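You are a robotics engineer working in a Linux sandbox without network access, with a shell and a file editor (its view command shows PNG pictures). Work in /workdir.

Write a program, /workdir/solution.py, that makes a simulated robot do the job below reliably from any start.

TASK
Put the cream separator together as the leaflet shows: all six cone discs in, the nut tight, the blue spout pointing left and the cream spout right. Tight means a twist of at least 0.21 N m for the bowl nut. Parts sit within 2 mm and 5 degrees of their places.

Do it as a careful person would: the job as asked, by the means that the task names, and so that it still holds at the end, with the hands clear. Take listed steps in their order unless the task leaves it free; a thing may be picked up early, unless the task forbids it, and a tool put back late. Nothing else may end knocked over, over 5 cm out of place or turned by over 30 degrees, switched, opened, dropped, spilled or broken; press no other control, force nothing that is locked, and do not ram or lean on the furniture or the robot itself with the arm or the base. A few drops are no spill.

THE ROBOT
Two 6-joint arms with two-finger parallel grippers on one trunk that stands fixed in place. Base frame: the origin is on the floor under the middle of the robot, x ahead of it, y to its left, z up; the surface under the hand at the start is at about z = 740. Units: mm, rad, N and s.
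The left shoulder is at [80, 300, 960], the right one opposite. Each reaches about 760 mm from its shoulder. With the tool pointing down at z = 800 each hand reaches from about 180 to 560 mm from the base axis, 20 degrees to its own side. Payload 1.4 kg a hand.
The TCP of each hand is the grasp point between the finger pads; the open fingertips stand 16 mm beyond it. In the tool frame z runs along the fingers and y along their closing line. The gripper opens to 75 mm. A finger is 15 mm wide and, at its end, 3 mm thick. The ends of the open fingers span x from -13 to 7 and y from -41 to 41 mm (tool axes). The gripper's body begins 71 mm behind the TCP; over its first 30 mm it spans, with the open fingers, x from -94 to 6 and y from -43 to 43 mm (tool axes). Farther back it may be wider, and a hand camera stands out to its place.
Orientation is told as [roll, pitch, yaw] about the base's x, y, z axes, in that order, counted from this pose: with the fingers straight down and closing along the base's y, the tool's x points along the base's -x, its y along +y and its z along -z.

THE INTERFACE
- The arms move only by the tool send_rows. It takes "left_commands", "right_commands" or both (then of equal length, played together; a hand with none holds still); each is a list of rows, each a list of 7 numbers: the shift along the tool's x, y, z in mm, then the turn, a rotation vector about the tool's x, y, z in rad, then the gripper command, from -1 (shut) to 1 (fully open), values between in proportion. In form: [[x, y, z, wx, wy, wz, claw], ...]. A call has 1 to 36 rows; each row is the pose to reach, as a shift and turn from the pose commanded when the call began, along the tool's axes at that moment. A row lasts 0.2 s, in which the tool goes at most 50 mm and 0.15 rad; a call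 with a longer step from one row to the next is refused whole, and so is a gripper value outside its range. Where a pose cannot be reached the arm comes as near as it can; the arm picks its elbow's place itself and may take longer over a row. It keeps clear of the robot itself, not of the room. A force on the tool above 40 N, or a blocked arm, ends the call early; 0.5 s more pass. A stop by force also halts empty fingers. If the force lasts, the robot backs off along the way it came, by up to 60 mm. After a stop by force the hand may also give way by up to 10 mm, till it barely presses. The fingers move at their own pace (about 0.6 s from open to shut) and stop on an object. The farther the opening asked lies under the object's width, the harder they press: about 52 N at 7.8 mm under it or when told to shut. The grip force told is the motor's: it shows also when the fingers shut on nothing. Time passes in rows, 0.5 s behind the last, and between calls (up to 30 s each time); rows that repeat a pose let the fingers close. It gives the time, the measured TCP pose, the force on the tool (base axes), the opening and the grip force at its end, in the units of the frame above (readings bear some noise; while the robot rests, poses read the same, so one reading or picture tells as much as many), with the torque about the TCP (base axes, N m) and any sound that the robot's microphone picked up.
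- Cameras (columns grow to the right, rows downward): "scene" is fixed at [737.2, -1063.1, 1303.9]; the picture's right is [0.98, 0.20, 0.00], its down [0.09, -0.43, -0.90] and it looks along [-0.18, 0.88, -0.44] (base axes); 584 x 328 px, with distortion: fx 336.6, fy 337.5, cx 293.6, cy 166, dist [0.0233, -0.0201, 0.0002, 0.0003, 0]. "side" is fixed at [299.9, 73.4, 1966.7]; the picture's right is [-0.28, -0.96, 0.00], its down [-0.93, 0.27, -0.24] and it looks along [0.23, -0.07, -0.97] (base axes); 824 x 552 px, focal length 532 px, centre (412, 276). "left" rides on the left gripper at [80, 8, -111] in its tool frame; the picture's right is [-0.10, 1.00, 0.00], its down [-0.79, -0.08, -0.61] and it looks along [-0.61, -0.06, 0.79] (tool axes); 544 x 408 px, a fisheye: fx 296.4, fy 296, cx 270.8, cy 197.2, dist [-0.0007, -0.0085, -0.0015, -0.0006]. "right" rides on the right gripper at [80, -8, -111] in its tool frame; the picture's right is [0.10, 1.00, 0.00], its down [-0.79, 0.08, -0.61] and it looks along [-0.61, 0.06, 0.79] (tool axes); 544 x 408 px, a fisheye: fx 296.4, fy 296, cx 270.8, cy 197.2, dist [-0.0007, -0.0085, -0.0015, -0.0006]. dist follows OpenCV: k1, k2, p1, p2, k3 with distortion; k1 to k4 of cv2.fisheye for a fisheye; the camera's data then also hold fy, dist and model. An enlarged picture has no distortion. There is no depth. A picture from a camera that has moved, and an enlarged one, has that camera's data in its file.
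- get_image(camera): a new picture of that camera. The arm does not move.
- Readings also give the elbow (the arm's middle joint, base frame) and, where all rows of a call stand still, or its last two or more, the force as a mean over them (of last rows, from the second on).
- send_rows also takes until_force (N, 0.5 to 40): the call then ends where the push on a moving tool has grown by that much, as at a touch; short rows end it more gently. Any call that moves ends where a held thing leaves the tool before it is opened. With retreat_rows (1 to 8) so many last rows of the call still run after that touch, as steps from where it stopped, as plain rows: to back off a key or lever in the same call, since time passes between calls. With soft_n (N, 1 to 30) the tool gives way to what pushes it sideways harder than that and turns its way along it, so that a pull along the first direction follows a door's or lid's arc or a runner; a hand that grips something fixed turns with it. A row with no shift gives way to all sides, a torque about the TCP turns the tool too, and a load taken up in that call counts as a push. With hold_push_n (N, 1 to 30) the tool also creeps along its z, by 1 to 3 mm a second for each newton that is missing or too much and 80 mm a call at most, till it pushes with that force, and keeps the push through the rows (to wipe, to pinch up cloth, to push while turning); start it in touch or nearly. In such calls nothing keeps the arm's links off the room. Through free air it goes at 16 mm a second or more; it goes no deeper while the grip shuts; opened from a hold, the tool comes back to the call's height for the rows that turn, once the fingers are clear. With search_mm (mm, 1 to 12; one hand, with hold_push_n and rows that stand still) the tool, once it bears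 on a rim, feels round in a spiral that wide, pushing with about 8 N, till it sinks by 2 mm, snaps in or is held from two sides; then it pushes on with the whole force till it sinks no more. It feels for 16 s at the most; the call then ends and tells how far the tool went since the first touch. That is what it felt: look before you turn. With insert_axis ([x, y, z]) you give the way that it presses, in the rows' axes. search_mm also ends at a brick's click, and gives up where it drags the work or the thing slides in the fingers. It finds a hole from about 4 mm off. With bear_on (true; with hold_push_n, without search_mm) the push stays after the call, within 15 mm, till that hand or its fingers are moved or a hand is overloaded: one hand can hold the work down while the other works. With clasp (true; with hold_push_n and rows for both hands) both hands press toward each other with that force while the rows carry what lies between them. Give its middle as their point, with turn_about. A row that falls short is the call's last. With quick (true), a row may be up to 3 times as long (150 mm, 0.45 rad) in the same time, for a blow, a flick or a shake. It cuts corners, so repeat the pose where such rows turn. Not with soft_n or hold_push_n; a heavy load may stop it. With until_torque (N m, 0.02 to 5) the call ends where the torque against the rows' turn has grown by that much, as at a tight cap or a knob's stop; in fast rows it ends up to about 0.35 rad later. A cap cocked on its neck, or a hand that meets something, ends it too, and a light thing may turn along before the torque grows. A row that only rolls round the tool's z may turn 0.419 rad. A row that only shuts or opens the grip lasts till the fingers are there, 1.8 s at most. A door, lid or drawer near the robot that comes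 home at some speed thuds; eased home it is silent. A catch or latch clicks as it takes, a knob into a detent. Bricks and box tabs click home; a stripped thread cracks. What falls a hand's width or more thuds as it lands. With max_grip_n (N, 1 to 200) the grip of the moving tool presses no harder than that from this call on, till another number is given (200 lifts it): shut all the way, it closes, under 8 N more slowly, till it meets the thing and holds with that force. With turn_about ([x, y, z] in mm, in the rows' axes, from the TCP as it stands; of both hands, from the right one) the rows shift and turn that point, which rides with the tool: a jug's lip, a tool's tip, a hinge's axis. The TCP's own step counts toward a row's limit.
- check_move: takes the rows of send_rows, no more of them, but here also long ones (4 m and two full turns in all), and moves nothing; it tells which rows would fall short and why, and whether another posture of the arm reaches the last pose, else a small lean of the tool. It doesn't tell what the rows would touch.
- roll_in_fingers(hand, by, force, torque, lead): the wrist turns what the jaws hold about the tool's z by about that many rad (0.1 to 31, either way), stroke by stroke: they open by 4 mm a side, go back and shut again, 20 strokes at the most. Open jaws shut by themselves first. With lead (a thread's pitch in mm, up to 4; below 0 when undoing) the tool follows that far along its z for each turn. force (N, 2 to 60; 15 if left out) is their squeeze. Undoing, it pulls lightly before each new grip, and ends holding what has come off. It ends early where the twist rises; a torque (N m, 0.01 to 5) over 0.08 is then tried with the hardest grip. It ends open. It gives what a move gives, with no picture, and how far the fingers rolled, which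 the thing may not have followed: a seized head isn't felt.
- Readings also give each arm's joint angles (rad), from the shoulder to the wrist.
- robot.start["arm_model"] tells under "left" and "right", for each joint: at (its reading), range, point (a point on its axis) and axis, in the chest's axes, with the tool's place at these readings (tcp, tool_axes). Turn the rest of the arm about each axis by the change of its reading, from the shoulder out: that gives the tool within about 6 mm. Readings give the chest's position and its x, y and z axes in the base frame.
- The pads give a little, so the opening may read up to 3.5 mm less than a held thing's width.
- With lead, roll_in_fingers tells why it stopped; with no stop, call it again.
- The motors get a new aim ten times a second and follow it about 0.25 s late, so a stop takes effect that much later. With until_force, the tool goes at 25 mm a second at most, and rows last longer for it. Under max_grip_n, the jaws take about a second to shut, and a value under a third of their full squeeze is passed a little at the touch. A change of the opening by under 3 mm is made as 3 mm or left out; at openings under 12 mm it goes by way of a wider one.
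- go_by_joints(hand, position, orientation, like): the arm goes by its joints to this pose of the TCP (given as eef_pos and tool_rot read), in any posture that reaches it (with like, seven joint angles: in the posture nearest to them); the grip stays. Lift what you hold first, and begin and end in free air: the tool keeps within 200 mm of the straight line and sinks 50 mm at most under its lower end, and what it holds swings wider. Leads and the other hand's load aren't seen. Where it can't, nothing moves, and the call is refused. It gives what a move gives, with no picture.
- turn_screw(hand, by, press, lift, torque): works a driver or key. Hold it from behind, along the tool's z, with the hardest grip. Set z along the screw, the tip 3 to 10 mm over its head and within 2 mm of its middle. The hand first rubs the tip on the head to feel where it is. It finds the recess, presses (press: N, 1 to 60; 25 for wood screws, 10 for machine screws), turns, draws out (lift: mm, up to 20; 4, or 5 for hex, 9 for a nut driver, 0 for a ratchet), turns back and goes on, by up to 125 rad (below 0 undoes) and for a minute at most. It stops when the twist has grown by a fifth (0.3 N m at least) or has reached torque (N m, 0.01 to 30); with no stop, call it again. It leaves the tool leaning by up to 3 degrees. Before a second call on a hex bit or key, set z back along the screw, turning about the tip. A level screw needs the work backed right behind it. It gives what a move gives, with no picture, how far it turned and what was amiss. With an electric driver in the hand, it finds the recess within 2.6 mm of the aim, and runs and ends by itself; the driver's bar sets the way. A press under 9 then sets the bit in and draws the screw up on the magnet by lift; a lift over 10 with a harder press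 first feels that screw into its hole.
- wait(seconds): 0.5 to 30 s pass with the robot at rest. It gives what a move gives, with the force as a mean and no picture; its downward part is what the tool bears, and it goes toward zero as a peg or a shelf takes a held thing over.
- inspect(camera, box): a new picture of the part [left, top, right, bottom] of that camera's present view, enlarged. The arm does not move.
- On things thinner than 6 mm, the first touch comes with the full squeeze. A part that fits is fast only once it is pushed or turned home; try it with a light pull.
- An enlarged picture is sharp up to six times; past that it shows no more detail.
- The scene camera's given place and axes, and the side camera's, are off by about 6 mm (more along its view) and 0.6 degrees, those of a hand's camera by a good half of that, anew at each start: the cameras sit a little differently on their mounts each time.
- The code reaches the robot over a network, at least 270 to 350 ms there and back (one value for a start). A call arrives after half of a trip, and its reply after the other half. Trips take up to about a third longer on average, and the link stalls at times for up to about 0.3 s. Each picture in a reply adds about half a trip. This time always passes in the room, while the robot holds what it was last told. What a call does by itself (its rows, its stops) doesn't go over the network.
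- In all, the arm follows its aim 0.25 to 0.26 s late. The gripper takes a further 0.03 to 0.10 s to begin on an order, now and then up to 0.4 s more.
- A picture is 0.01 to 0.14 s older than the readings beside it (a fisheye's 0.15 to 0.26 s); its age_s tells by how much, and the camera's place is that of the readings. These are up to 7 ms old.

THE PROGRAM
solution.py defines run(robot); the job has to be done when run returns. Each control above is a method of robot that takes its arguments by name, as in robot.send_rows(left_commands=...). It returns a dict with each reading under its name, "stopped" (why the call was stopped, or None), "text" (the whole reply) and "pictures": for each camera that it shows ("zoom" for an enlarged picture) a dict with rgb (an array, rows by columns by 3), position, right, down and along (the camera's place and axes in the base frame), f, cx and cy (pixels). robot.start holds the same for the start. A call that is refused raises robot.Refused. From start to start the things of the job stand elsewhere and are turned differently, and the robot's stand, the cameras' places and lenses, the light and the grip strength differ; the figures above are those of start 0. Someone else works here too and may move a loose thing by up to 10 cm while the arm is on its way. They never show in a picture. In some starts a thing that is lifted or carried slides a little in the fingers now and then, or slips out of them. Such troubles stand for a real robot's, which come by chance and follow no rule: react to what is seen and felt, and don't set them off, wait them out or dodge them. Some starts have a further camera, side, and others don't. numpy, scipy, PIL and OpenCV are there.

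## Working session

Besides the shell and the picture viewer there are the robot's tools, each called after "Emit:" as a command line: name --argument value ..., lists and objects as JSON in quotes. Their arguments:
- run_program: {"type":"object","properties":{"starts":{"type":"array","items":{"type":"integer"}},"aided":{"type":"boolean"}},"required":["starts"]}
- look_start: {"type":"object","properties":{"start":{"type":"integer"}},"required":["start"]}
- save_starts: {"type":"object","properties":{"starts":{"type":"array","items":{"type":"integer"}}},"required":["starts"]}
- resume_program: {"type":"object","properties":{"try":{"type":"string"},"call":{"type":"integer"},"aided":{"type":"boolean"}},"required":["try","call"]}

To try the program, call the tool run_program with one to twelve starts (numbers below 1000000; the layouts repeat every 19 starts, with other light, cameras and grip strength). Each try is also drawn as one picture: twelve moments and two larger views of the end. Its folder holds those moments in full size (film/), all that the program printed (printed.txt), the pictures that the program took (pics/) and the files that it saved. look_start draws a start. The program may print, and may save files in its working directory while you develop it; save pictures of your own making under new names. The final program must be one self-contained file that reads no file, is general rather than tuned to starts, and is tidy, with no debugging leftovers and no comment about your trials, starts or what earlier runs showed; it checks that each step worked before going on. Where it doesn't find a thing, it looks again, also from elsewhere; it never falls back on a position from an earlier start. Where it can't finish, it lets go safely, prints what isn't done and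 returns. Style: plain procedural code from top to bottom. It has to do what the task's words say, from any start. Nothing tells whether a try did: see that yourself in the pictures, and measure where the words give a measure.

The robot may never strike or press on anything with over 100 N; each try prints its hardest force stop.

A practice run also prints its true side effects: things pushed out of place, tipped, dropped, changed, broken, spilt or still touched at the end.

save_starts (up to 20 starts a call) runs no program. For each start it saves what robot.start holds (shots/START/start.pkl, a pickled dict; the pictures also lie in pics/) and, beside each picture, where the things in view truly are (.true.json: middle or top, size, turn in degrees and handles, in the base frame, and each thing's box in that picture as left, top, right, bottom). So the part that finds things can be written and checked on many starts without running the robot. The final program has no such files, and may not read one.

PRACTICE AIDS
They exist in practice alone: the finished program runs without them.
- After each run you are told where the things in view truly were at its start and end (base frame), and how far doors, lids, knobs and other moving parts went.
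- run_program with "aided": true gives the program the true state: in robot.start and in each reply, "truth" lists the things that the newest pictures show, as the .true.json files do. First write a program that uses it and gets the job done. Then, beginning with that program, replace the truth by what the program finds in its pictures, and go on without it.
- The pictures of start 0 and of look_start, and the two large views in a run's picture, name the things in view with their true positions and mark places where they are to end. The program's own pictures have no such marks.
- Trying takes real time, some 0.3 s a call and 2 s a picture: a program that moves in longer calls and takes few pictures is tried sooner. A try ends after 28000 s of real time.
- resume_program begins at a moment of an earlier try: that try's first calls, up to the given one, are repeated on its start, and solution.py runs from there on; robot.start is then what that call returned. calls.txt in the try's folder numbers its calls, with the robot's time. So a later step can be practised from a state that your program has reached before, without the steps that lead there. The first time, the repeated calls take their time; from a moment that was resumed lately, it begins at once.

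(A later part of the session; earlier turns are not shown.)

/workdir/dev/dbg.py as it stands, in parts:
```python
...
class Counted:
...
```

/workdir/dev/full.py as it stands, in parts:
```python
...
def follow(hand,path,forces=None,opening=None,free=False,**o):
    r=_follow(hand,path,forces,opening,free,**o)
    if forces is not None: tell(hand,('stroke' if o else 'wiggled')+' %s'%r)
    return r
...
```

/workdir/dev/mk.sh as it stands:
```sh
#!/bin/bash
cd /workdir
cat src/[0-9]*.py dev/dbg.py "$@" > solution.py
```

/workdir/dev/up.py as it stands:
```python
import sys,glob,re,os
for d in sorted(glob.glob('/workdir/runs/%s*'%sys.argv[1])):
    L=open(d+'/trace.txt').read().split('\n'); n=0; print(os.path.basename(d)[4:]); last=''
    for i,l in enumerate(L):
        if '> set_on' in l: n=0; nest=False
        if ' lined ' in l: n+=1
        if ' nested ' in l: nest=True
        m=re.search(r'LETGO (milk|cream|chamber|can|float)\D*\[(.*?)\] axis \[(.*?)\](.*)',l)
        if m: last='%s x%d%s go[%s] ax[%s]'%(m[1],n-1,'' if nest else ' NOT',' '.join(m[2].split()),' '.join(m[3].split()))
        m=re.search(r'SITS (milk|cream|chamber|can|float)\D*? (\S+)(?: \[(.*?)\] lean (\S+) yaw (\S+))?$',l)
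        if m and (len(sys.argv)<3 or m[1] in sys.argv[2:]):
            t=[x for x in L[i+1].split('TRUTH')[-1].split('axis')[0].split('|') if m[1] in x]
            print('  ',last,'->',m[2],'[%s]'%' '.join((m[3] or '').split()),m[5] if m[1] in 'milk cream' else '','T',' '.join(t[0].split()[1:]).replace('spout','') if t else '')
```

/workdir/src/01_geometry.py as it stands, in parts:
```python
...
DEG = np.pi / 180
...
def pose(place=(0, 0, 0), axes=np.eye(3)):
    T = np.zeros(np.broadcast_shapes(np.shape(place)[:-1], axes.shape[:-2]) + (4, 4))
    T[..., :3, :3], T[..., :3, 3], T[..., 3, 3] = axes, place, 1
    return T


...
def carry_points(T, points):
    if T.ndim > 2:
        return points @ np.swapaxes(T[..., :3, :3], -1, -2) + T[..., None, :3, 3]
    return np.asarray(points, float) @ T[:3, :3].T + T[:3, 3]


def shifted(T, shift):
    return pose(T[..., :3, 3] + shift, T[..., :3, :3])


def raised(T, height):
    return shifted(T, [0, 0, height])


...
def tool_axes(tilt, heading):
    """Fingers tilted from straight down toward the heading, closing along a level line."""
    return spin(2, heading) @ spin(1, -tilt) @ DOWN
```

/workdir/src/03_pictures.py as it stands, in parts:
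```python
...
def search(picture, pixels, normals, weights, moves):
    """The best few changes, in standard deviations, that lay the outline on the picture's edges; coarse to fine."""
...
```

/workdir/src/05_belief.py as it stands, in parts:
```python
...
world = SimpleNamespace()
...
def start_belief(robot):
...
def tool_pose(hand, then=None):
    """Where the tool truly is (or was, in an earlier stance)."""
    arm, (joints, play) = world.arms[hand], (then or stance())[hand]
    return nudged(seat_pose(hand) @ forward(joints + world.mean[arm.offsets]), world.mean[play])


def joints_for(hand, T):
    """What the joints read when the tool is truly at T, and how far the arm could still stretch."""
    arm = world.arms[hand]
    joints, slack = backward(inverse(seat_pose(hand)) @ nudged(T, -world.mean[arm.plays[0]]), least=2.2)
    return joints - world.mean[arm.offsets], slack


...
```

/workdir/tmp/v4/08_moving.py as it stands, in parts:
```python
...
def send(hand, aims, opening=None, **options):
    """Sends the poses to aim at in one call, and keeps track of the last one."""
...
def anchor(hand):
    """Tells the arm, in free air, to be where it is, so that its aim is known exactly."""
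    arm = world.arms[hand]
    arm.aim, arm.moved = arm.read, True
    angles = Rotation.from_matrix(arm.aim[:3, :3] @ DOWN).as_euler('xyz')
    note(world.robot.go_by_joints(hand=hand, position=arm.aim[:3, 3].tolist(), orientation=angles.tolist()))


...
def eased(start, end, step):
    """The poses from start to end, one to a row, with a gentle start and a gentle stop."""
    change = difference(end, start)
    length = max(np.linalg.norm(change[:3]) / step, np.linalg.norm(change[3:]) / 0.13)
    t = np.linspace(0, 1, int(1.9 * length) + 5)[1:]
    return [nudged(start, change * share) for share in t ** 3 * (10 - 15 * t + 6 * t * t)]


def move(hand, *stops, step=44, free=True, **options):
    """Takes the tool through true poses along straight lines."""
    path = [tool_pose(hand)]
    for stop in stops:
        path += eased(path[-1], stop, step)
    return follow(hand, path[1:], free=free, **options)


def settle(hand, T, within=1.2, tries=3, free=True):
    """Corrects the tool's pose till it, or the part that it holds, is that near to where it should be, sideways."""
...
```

View /workdir/tmp/a.png

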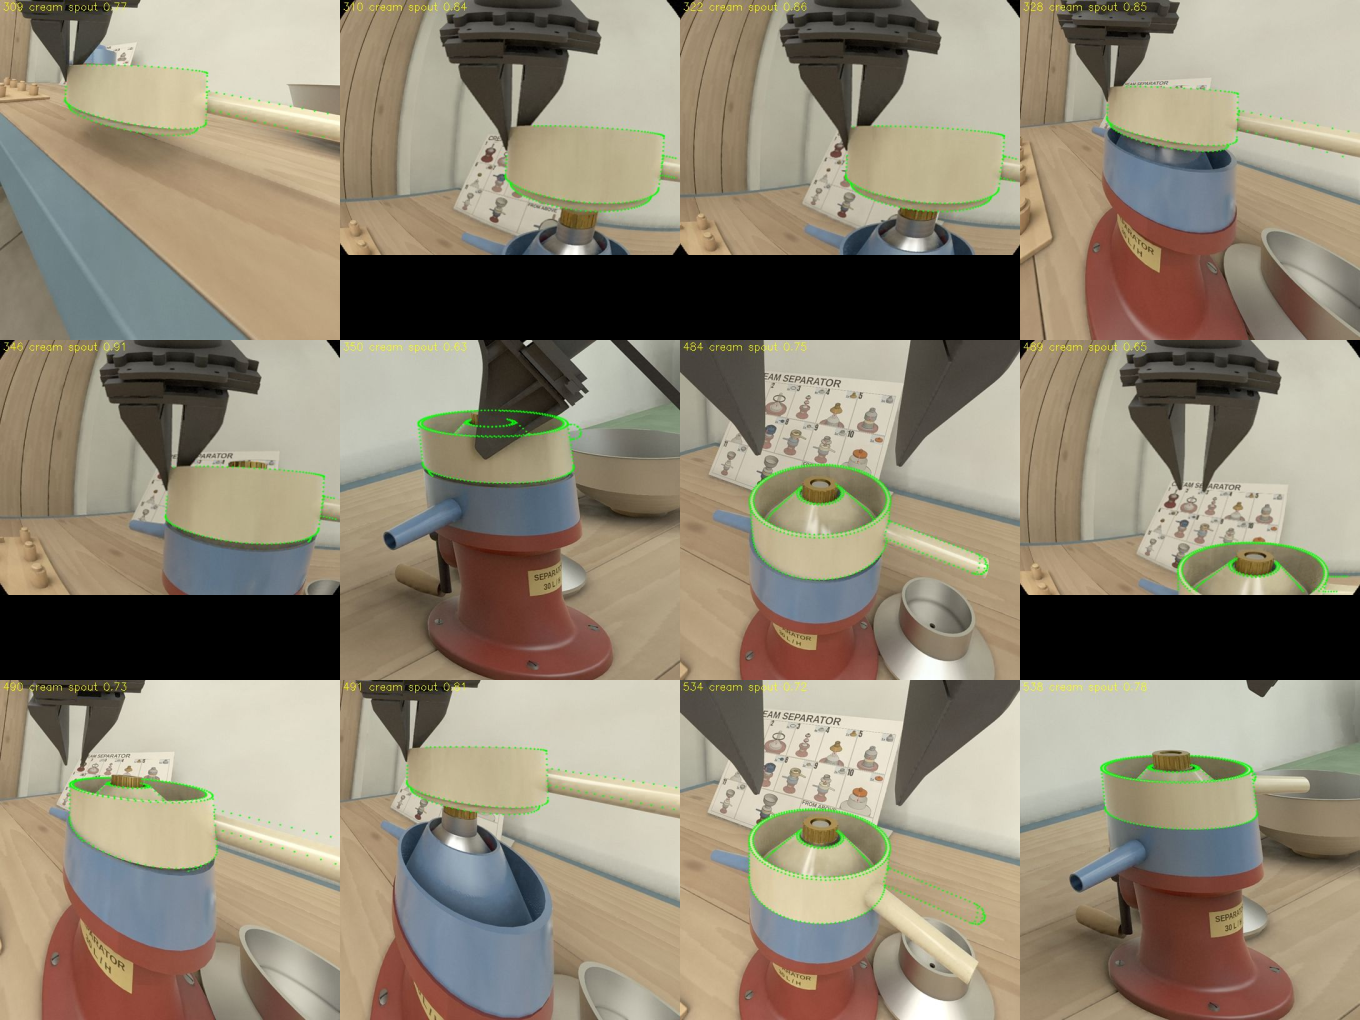

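```bash
cd /workdir && awk -F'[][]' '$2>=546 && $2<=668' runs/044_start83/trace.txt | python -c "
import sys,re
row=[]
for l in sys.stdin:
    m=re.search(r'see#(\d+) (\w) (\w) (\w+).* fit (\S+) OK at \[(.*?)\]',l)
    if m and m[4] in('cream','milk'): row.append('%s%s %s'%(m[2],m[4][0],' '.join('%.1f'%(float(v)-o) for v,o in zip(m[6].split(),(645,-47,840 if m[4]=='milk' else 876)))))
    if m and m[4]=='cream' and m[2]=='l': print(l.split()[0],' | '.join(row)); row=[]
    if 'wiggled' in l or 'lined' in l: print('   ',re.sub(r'\s+',' ',l)[:100])
" | head -36; grep "TRUTH" runs/044_start83/trace.txt | sed -n 11p | grep -o "axis.*"; for d in runs/04[34]_start*; do python dev/up.py $(basename $d) milk cream chamber can 2>/dev/null | grep -o "^   [a-z]* x[0-9]*" | tr -d '\n' | sed 's/   / /g'; echo; done | grep .
```

```text
[547] rc 1.2 2.3 17.0 | rm -0.4 0.9 0.7 | lm -2.1 1.7 1.6 | lc 0.5 -0.1 17.1
[550] rc 0.0 2.1 16.9 | rm -0.4 0.9 0.6 | lm -2.0 1.7 1.5 | lc -0.4 -1.2 16.9
[554] rc 0.0 2.7 18.7 | rm -0.4 0.9 0.7 | lm -2.0 1.9 1.6 | lc -0.9 0.6 19.0
    [554] lined cream spout [ -0.2 0.7 154.9] axis [0. 0.1] yaw -89.4 
    [556] wiggled True r tcp [606.5 -0.5 919.2] open 4.2 F [-0.7 0. -1.2] M [7. 8. 5.] 
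[558] rc -1.2 2.2 4.2 | rm -0.2 1.0 0.6 | lm -0.9 0.2 0.9 | lc -2.9 1.1 6.0
[562] rc -0.1 3.2 16.9 | rm -0.5 0.9 0.8 | lm -2.4 2.1 1.5 | lc -0.8 0.5 16.9
    [566] lined cream spout [ -0.3 1.1 154. ] axis [-0.1 0.1] yaw -89.9 
    [568] wiggled True r tcp [608.2 0.3 921.5] open 4.2 F [-0.8 -0.6 -0.5] M [11. -3. -2.] 
[570] rc 0.6 3.5 6.7 | rm -0.5 0.9 0.7 | lm -2.3 2.1 1.6 | lc -1.0 3.7 7.1
[574] rc 0.7 1.2 19.7 | rm -0.4 1.0 0.7 | lm -2.0 1.7 1.3 | lc -0.4 0.1 19.7
    [574] lined cream spout [ 0.2 0.2 155.7] axis [-0. 0.1] yaw -89.7 
    [576] wiggled True r tcp [606.1 -0.1 919.8] open 4.2 F [ 1.1 0. -0.7] M [4. 6. 0.] 
[578] rc -1.9 1.3 4.8 | rm -0.7 0.9 0.8 | lm -2.3 1.9 1.5 | lc -3.1 1.1 5.3
[582] rc 0.6 1.2 19.3 | rm -0.8 0.9 0.9 | lm -3.6 3.7 2.2 | lc 0.6 -1.7 18.8
    [583] lined cream spout [ -0.3 0.4 152.4] axis [-0.3 -0.1] yaw -90.0 
    [585] wiggled True r tcp [607. -0.5 919.5] open 4.2 F [ 0.2 -0.2 -0.7] M [9. 9. 0.] 
[587] rc -3.0 0.6 4.6 | rm -0.9 0.9 0.9 | lm -2.2 1.9 1.4 | lc -4.2 0.9 5.2
[591] rc -2.1 0.9 14.1 | rm -1.2 0.8 1.1 | lm -1.3 1.0 1.0 | lc -3.0 -1.5 14.0
    [595] lined cream spout [ 0.5 1.1 157.4] axis [-0.1 -0. ] yaw -90.1 
    [597] wiggled True r tcp [610.8 1.1 921.1] open 4.2 F [-2.1 -0.1 -1.8] M [ 5. -9. 3.] 
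[599] rc 1.6 2.4 6.5 | rm -0.9 0.8 0.9 | lm 2.2 -3.8 -0.8 | lc -0.7 3.0 7.2
[603] rc 0.2 0.4 16.2 | rm -1.0 0.8 0.9 | lm 4.6 -7.4 -2.1 | lc -1.7 -0.2 16.0
    [605] lined cream spout [ -0. 0.7 154.1] axis [-0.1 -0.1] yaw -89.9 
    [607] wiggled True r tcp [609.3 1.4 920.9] open 4.2 F [ 0. 0.4 -1.1] M [ 8. -5. 3.] 
[609] rc 1.1 1.2 6.6 | rm -1.0 0.8 1.0 | lm 3.1 -5.0 -1.2 | lc -0.7 1.5 7.2
[613] rc 0.7 1.8 18.7 | rm -1.1 0.8 1.0 | lm -0.6 0.0 0.7 | lc -0.3 0.0 18.7
    [613] lined cream spout [ 0.2 0.4 154.8] axis [ 0. -0.] yaw -89.6 
    [615] wiggled True r tcp [608.7 1.8 921.2] open 4.2 F [-1.1 -1.8 -1.7] M [11. -4. 0.] 
[617] rc -0.6 2.7 6.7 | rm -1.0 0.8 1.0 | lm 4.2 -6.5 -1.9 | lc -2.2 2.9 7.2
[621] rc 0.3 0.9 18.8 | rm -0.9 0.8 0.9 | lm 5.2 -8.0 -2.4 | lc -1.3 1.2 18.8
    [622] lined cream spout [ -0.1 0.3 155.9] axis [-0.2 -0.1] yaw -90.1 
    [624] wiggled True r tcp [611.1 0.5 921.1] open 4.2 F [-2.8 -1.2 -0.4] M [ 6. -5. -5.] 
[626] rc 2.0 -0.9 6.6 | rm -0.8 0.8 0.9 | lm 4.4 -6.6 -1.9 | lc -0.1 0.2 7.3
[630] rc 0.9 0.2 16.8 | rm -1.1 0.8 1.1 | lm 5.4 -8.1 -2.5 | lc 0.5 -2.0 16.3
    [634] lined cream spout [ -0.6 1. 154.5] axis [0.2 0.1] yaw -89.8 
 milk x1 milk x2 cream x1 chamber x2 can x1 can x1
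 milk x1 cream x1 chamber x1 can x1
 milk x1 milk x2 milk x1 milk x1 milk x1 milk x1 milk x2 cream x1 cream x1 chamber x1 chamber x5 can x1 can x1 can x12 can x1
 milk x1 cream x1 chamber x3 can x1
 milk x1 milk x1 cream x1 chamber x1 can x2
 milk x1 cream x1 cream x1 chamber x6 can x1 can x1 can x1 can x2
 milk x1 cream x1 chamber x2 can x1
 milk x1 milk x1 cream x12 cream x1 chamber x3 can x1
 milk x2 cream x1 chamber x1 can x1
 milk x1 cream x1 cream x1 chamber x1 chamber x1 chamber x1 can x2
 milk x1 cream x2 cream x1 cream x2 chamber x3 can x1 can x3
 milk x1 cream x1 chamber x1 can x2
 milk x1 cream x12 cream x3 cream x2 cream x1 chamber x5 chamber x2 can x1 can x1 can x1
 milk x1 cream x1 cream x1 cream x1 chamber x5 can x1
```

```bash
cd /workdir && cat src/04_arm.py | sed -n 1,45p; cat > dev/y1.py <<'E'
def run(robot):
    start_belief(Counted(robot)); h='right'; arm=world.arms[h]; anchor(h); np.set_printoptions(precision=2); log=[]
    def tip(): return carry_points(tool_pose(h),[0,60,10])
    for P,tilt,head in (((600,-30,1060),55,40),((640,-130,1080),70,5)):
        T=pose(P,tool_axes(tilt*DEG,head*DEG)); move(h,raised(T,40)); move(h,raised(T,10)); settle(h,raised(T,10),.5,4)
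        goal=carry_points(T,[0,60,10])
        def cycle(c,up=10,step=6):
            # fixed joint path, led as if each joint followed it
            path=eased(shifted(T,c),shifted(raised(T,up),c),step); follow(h,path)
            path=eased(shifted(raised(T,up),c),shifted(T,c),step); follow(h,path)
            return tip()-goal
        print('same'); 
        for k in range(5): print(' ',cycle(np.zeros(3)),(arm.joints-joints_for(h,T)[0])/DEG)
        print('learn'); c=np.zeros(3); e=tip()-goal
        for k in range(5):
            c-=e; e=cycle(c); print(' ',e,(arm.joints-joints_for(h,shifted(T,c))[0])/DEG)
        a=tip(); send(h,eased(arm.aim,raised(arm.aim,-7),6)+[raised(arm.aim,-7)]*3); print('on',tip()-a)
        print('small steps in aim')
        for d in ([1,0,0],[0,1,0],[-1,0,0],[0,-1,0]):
            o=[]
            for k in range(8):
                a=tip(); send(h,[shifted(arm.aim,np.array(d)*0.7)]*3); o.append(tip()-a)
            print(d,np.array(o)[:,:2].T.round(1).tolist(),np.sum(o,0))
E
dev/mk.sh dev/y1.py
```

```text
# ---------------------------------------------------------------- the arms' geometry

UPPER_ARM, FOREARM, FOREARM_BEND = 264.0, np.hypot(60, 245), np.arctan2(-60, 245)
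WRIST_TO_TCP = np.array([44, 0, 166.3])
CAMERA_ON_HAND = np.array([80.3, 8, -110.8])
JOINT_LOW = np.array([-2.5, -1.53, 0.04, -1.53, -1.53, -2.05])
JOINT_HIGH = np.array([2.5, 2.05, 3.05, 1.53, 1.53, 2.05])


def shoulder(hand):
    return np.array([60, 300 * SIDE[hand], 960])


def forward(joints):
    """The tool's pose, counted from the shoulder."""
    heading, lift, elbow, pitch, yaw, roll = joints
    swing = spin(2, heading)
    wrist = spin(1, lift + elbow + pitch)
    place = [20, 0, 0] + spin(1, lift)[:, 2] * UPPER_ARM + spin(1, lift + elbow) @ [-60, 0, 245] + wrist[:, 2] * 74
    axes = swing @ wrist @ spin(0, yaw) @ spin(2, roll)
    return pose(swing @ place + axes @ WRIST_TO_TCP, axes)


def backward(T, least=0):
    """The joints for tool poses counted from the shoulder, and how far the arm could still stretch; where that is
    under the least, the joints fall short."""
    x, y, z = np.moveaxis(T[..., :3, 3] - T[..., :3, :3] @ WRIST_TO_TCP, -1, 0)
    heading = np.arctan2(y, x)
    M = spin(2, -heading) @ T[..., :3, :3]
    pitch = np.arctan2(M[..., 0, 2], M[..., 2, 2]) % (2 * np.pi)
    out, up = np.hypot(x, y) - 20 - 74 * np.sin(pitch), z - 74 * np.cos(pitch)
    span = np.hypot(out, up)
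    kept = np.minimum(span, UPPER_ARM + FOREARM - least)
    bend = np.arccos(np.clip((kept ** 2 - UPPER_ARM ** 2 - FOREARM ** 2) / (2 * UPPER_ARM * FOREARM), -1, 1))
    lift = np.arctan2(out, up) - np.arctan2(FOREARM * np.sin(bend), UPPER_ARM + FOREARM * np.cos(bend))
    elbow = bend - FOREARM_BEND
    joints = [heading, lift, elbow, pitch - lift - elbow, -np.arcsin(np.clip(M[..., 1, 2], -1, 1)),
              np.arctan2(M[..., 1, 0], M[..., 1, 1])]
    return np.stack(joints, -1), UPPER_ARM + FOREARM - span
```

Emit:
run_program --starts '[0]' --aided true

```text
start 0: the program ran to its end; ended at 245 s after 119 calls; force stops 0; side effects: none; picture: runs/045_start0/film.png
truly, at the start (base frame, mm): sealing ring middle [395.0, 323.0, 762.0], turned -91.0 degrees; cone disc middle [394.0, 235.0, 769.0], turned -91.0 degrees; cone disc middle [393.0, 147.0, 769.0], turned -91.0 degrees; cone disc middle [392.0, 59.0, 769.0], turned -91.0 degrees; cone disc middle [485.0, 322.0, 769.0], turned -91.0 degrees; cone disc middle [484.0, 234.0, 769.0], turned -91.0 degrees; cone disc middle [483.0, 146.0, 769.0], turned -91.0 degrees; necked disc middle [482.0, 58.0, 778.0], turned -91.0 degrees; bowl hood middle [479.0, -68.0, 773.0], turned -83.0 degrees; milk spout middle [646.0, 53.0, 770.0], turned 117.0 degrees; cream spout middle [436.0, -312.0, 761.0], turned -96.0 degrees; float chamber middle [648.0, -283.0, 768.0], turned 103.0 degrees; float middle [526.0, -559.0, 752.0], turned -35.0 degrees; milk can middle [707.0, -496.0, 783.0], turned -154.0 degrees; bowl nut middle [395.0, -79.0, 746.0], turned -22.0 degrees; peg board middle [439.0, 191.0, 760.0], turned -91.0 degrees
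truly, at the end (base frame, mm): sealing ring middle [395.0, 323.0, 762.0], turned -91.0 degrees; cone disc middle [394.0, 235.0, 769.0], turned -91.0 degrees; cone disc middle [393.0, 147.0, 769.0], turned -91.0 degrees; cone disc middle [392.0, 59.0, 769.0], turned -91.0 degrees; cone disc middle [485.0, 322.0, 769.0], turned -91.0 degrees; cone disc middle [484.0, 234.0, 769.0], turned -91.0 degrees; cone disc middle [483.0, 146.0, 769.0], turned -91.0 degrees; necked disc middle [482.0, 58.0, 778.0], turned -91.0 degrees; bowl hood middle [479.0, -68.0, 773.0], turned -83.0 degrees; milk spout middle [646.0, 53.0, 770.0], turned 117.0 degrees; cream spout middle [436.0, -312.0, 761.0], turned -96.0 degrees; float chamber middle [648.0, -283.0, 768.0], turned 103.0 degrees; float middle [526.0, -559.0, 752.0], turned -35.0 degrees; milk can middle [707.0, -496.0, 783.0], turned -154.0 degrees; bowl nut middle [395.0, -79.0, 746.0], turned -22.0 degrees; peg board middle [439.0, 191.0, 760.0], turned -91.0 degrees
same
  [ 0.09 -0.28 -4.93] [-0.02 -0.07  1.04 -0.56 -0.   -0.07]
  [ 0.28 -0.13 -3.93] [-0.04  1.01 -1.36  1.13 -0.09 -0.09]
  [ 0.38 -0.81 -4.09] [-0.06  0.46 -0.26  0.43  0.07 -0.01]
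  [-0.27  0.48 -5.05] [ 0.07  0.16  0.57 -0.21  0.05 -0.07]
  [-0.46 -0.39 -3.97] [-0.03 -0.12  0.91 -0.37 -0.08 -0.04]
learn
  [ 0.52 -0.04  0.02] [0.01 0.17 0.28 0.1  0.21 0.12]
  [-0.23  0.09 -0.43] [-0.03 -0.24  1.25 -0.66 -0.06 -0.1 ]
  [-0.52  0.28  1.19] [ 0.07  0.56 -0.74  0.92  0.2   0.05]
  [ 0.41 -0.51 -0.19] [-0.01  0.35 -0.23  0.51  0.11  0.03]
  [-0.24  0.42 -0.81] [ 0.    0.68 -0.73  0.84 -0.09 -0.17]
on [ 0.02 -0.2  -7.4 ]
small steps in aim
[1, 0, 0] [[0.0, 0.5, 1.3, 0.7, 0.7, 0.9, 0.1, 1.0], [0.0, -0.2, 0.6, 0.1, -0.1, 0.5, -0.0, -0.6]] [5.15 0.35 7.23]
[0, 1, 0] [[0.3, -0.1, 0.4, -0.0, 0.4, -0.5, 0.0, 1.0], [0.9, 0.0, 0.9, 0.0, 0.9, 0.4, 0.0, 1.1]] [1.53 4.13 0.39]
[-1, 0, 0] [[-0.1, -0.8, -1.3, -0.0, -0.7, -1.4, -0.8, -0.1], [-0.3, 0.7, -0.4, 0.0, 0.6, -0.8, 0.7, -0.0]] [-5.17  0.47 -6.17]
[0, -1, 0] [[-0.3, -0.5, 0.2, -0.5, -0.0, -0.7, 0.2, 0.4], [-0.3, -0.8, -0.4, -0.6, 0.0, -0.9, -0.4, -0.1]] [-1.14 -3.54 -0.5 ]
same
  [ 0.32 -0.87 -0.52] [-0.03  0.05 -0.06  0.16  0.2   0.12]
  [ 0.61 -0.46 -1.14] [-0.03  0.15 -0.08  0.06  0.1   0.05]
  [ 0.18 -0.97 -3.04] [-0.05  0.08  0.29 -0.06  0.13  0.05]
  [ 0.37 -1.07 -1.79] [-0.08  0.1   0.04  0.11  0.1   0.07]
  [ 0.37 -0.16 -1.91] [-0.    0.04  0.37 -0.4   0.08  0.04]
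learn
  [-0.48 -0.56  0.  ] [-0.05  0.02  0.19  0.03  0.01  0.03]
  [ 0.39 -0.36  1.19] [-0.08 -0.12  0.44 -0.42  0.08 -0.02]
  [0.7  0.04 0.4 ] [-0.1   0.06  0.07 -0.24  0.05 -0.03]
  [-0.44 -0.37 -0.9 ] [-0.1  -0.02  0.28 -0.25  0.11 -0.04]
  [ 0.05  0.02 -0.8 ] [-0.07  0.13  0.02  0.12  0.24  0.01]
on [ 0.17 -0.4  -4.4 ]
small steps in aim
[1, 0, 0] [[0.1, 0.2, 0.2, -0.0, 1.4, 0.5, 0.3, 1.5], [-0.0, -0.3, -0.2, -0.0, 0.4, -0.1, -0.1, 0.3]] [ 4.04 -0.    1.08]
[0, 1, 0] [[0.3, -0.1, 1.1, -0.3, -0.5, -0.0, 0.0, 1.2], [0.5, -0.1, 1.2, 0.5, 1.1, 0.2, 0.1, 1.1]] [1.82 4.63 0.64]
[-1, 0, 0] [[-0.2, 0.1, -0.9, -1.1, -0.2, -1.0, -1.0, -0.4], [0.5, -0.0, -0.5, 0.6, 0.1, -0.2, -0.1, 0.3]] [-4.8   0.68 -5.65]
[0, -1, 0] [[0.0, -0.9, 0.2, -0.0, -0.1, 0.1, -0.3, -0.0], [0.1, -0.8, -0.3, -0.8, 0.0, -1.0, -0.5, 0.0]] [-1.08 -3.31 -0.21]
```

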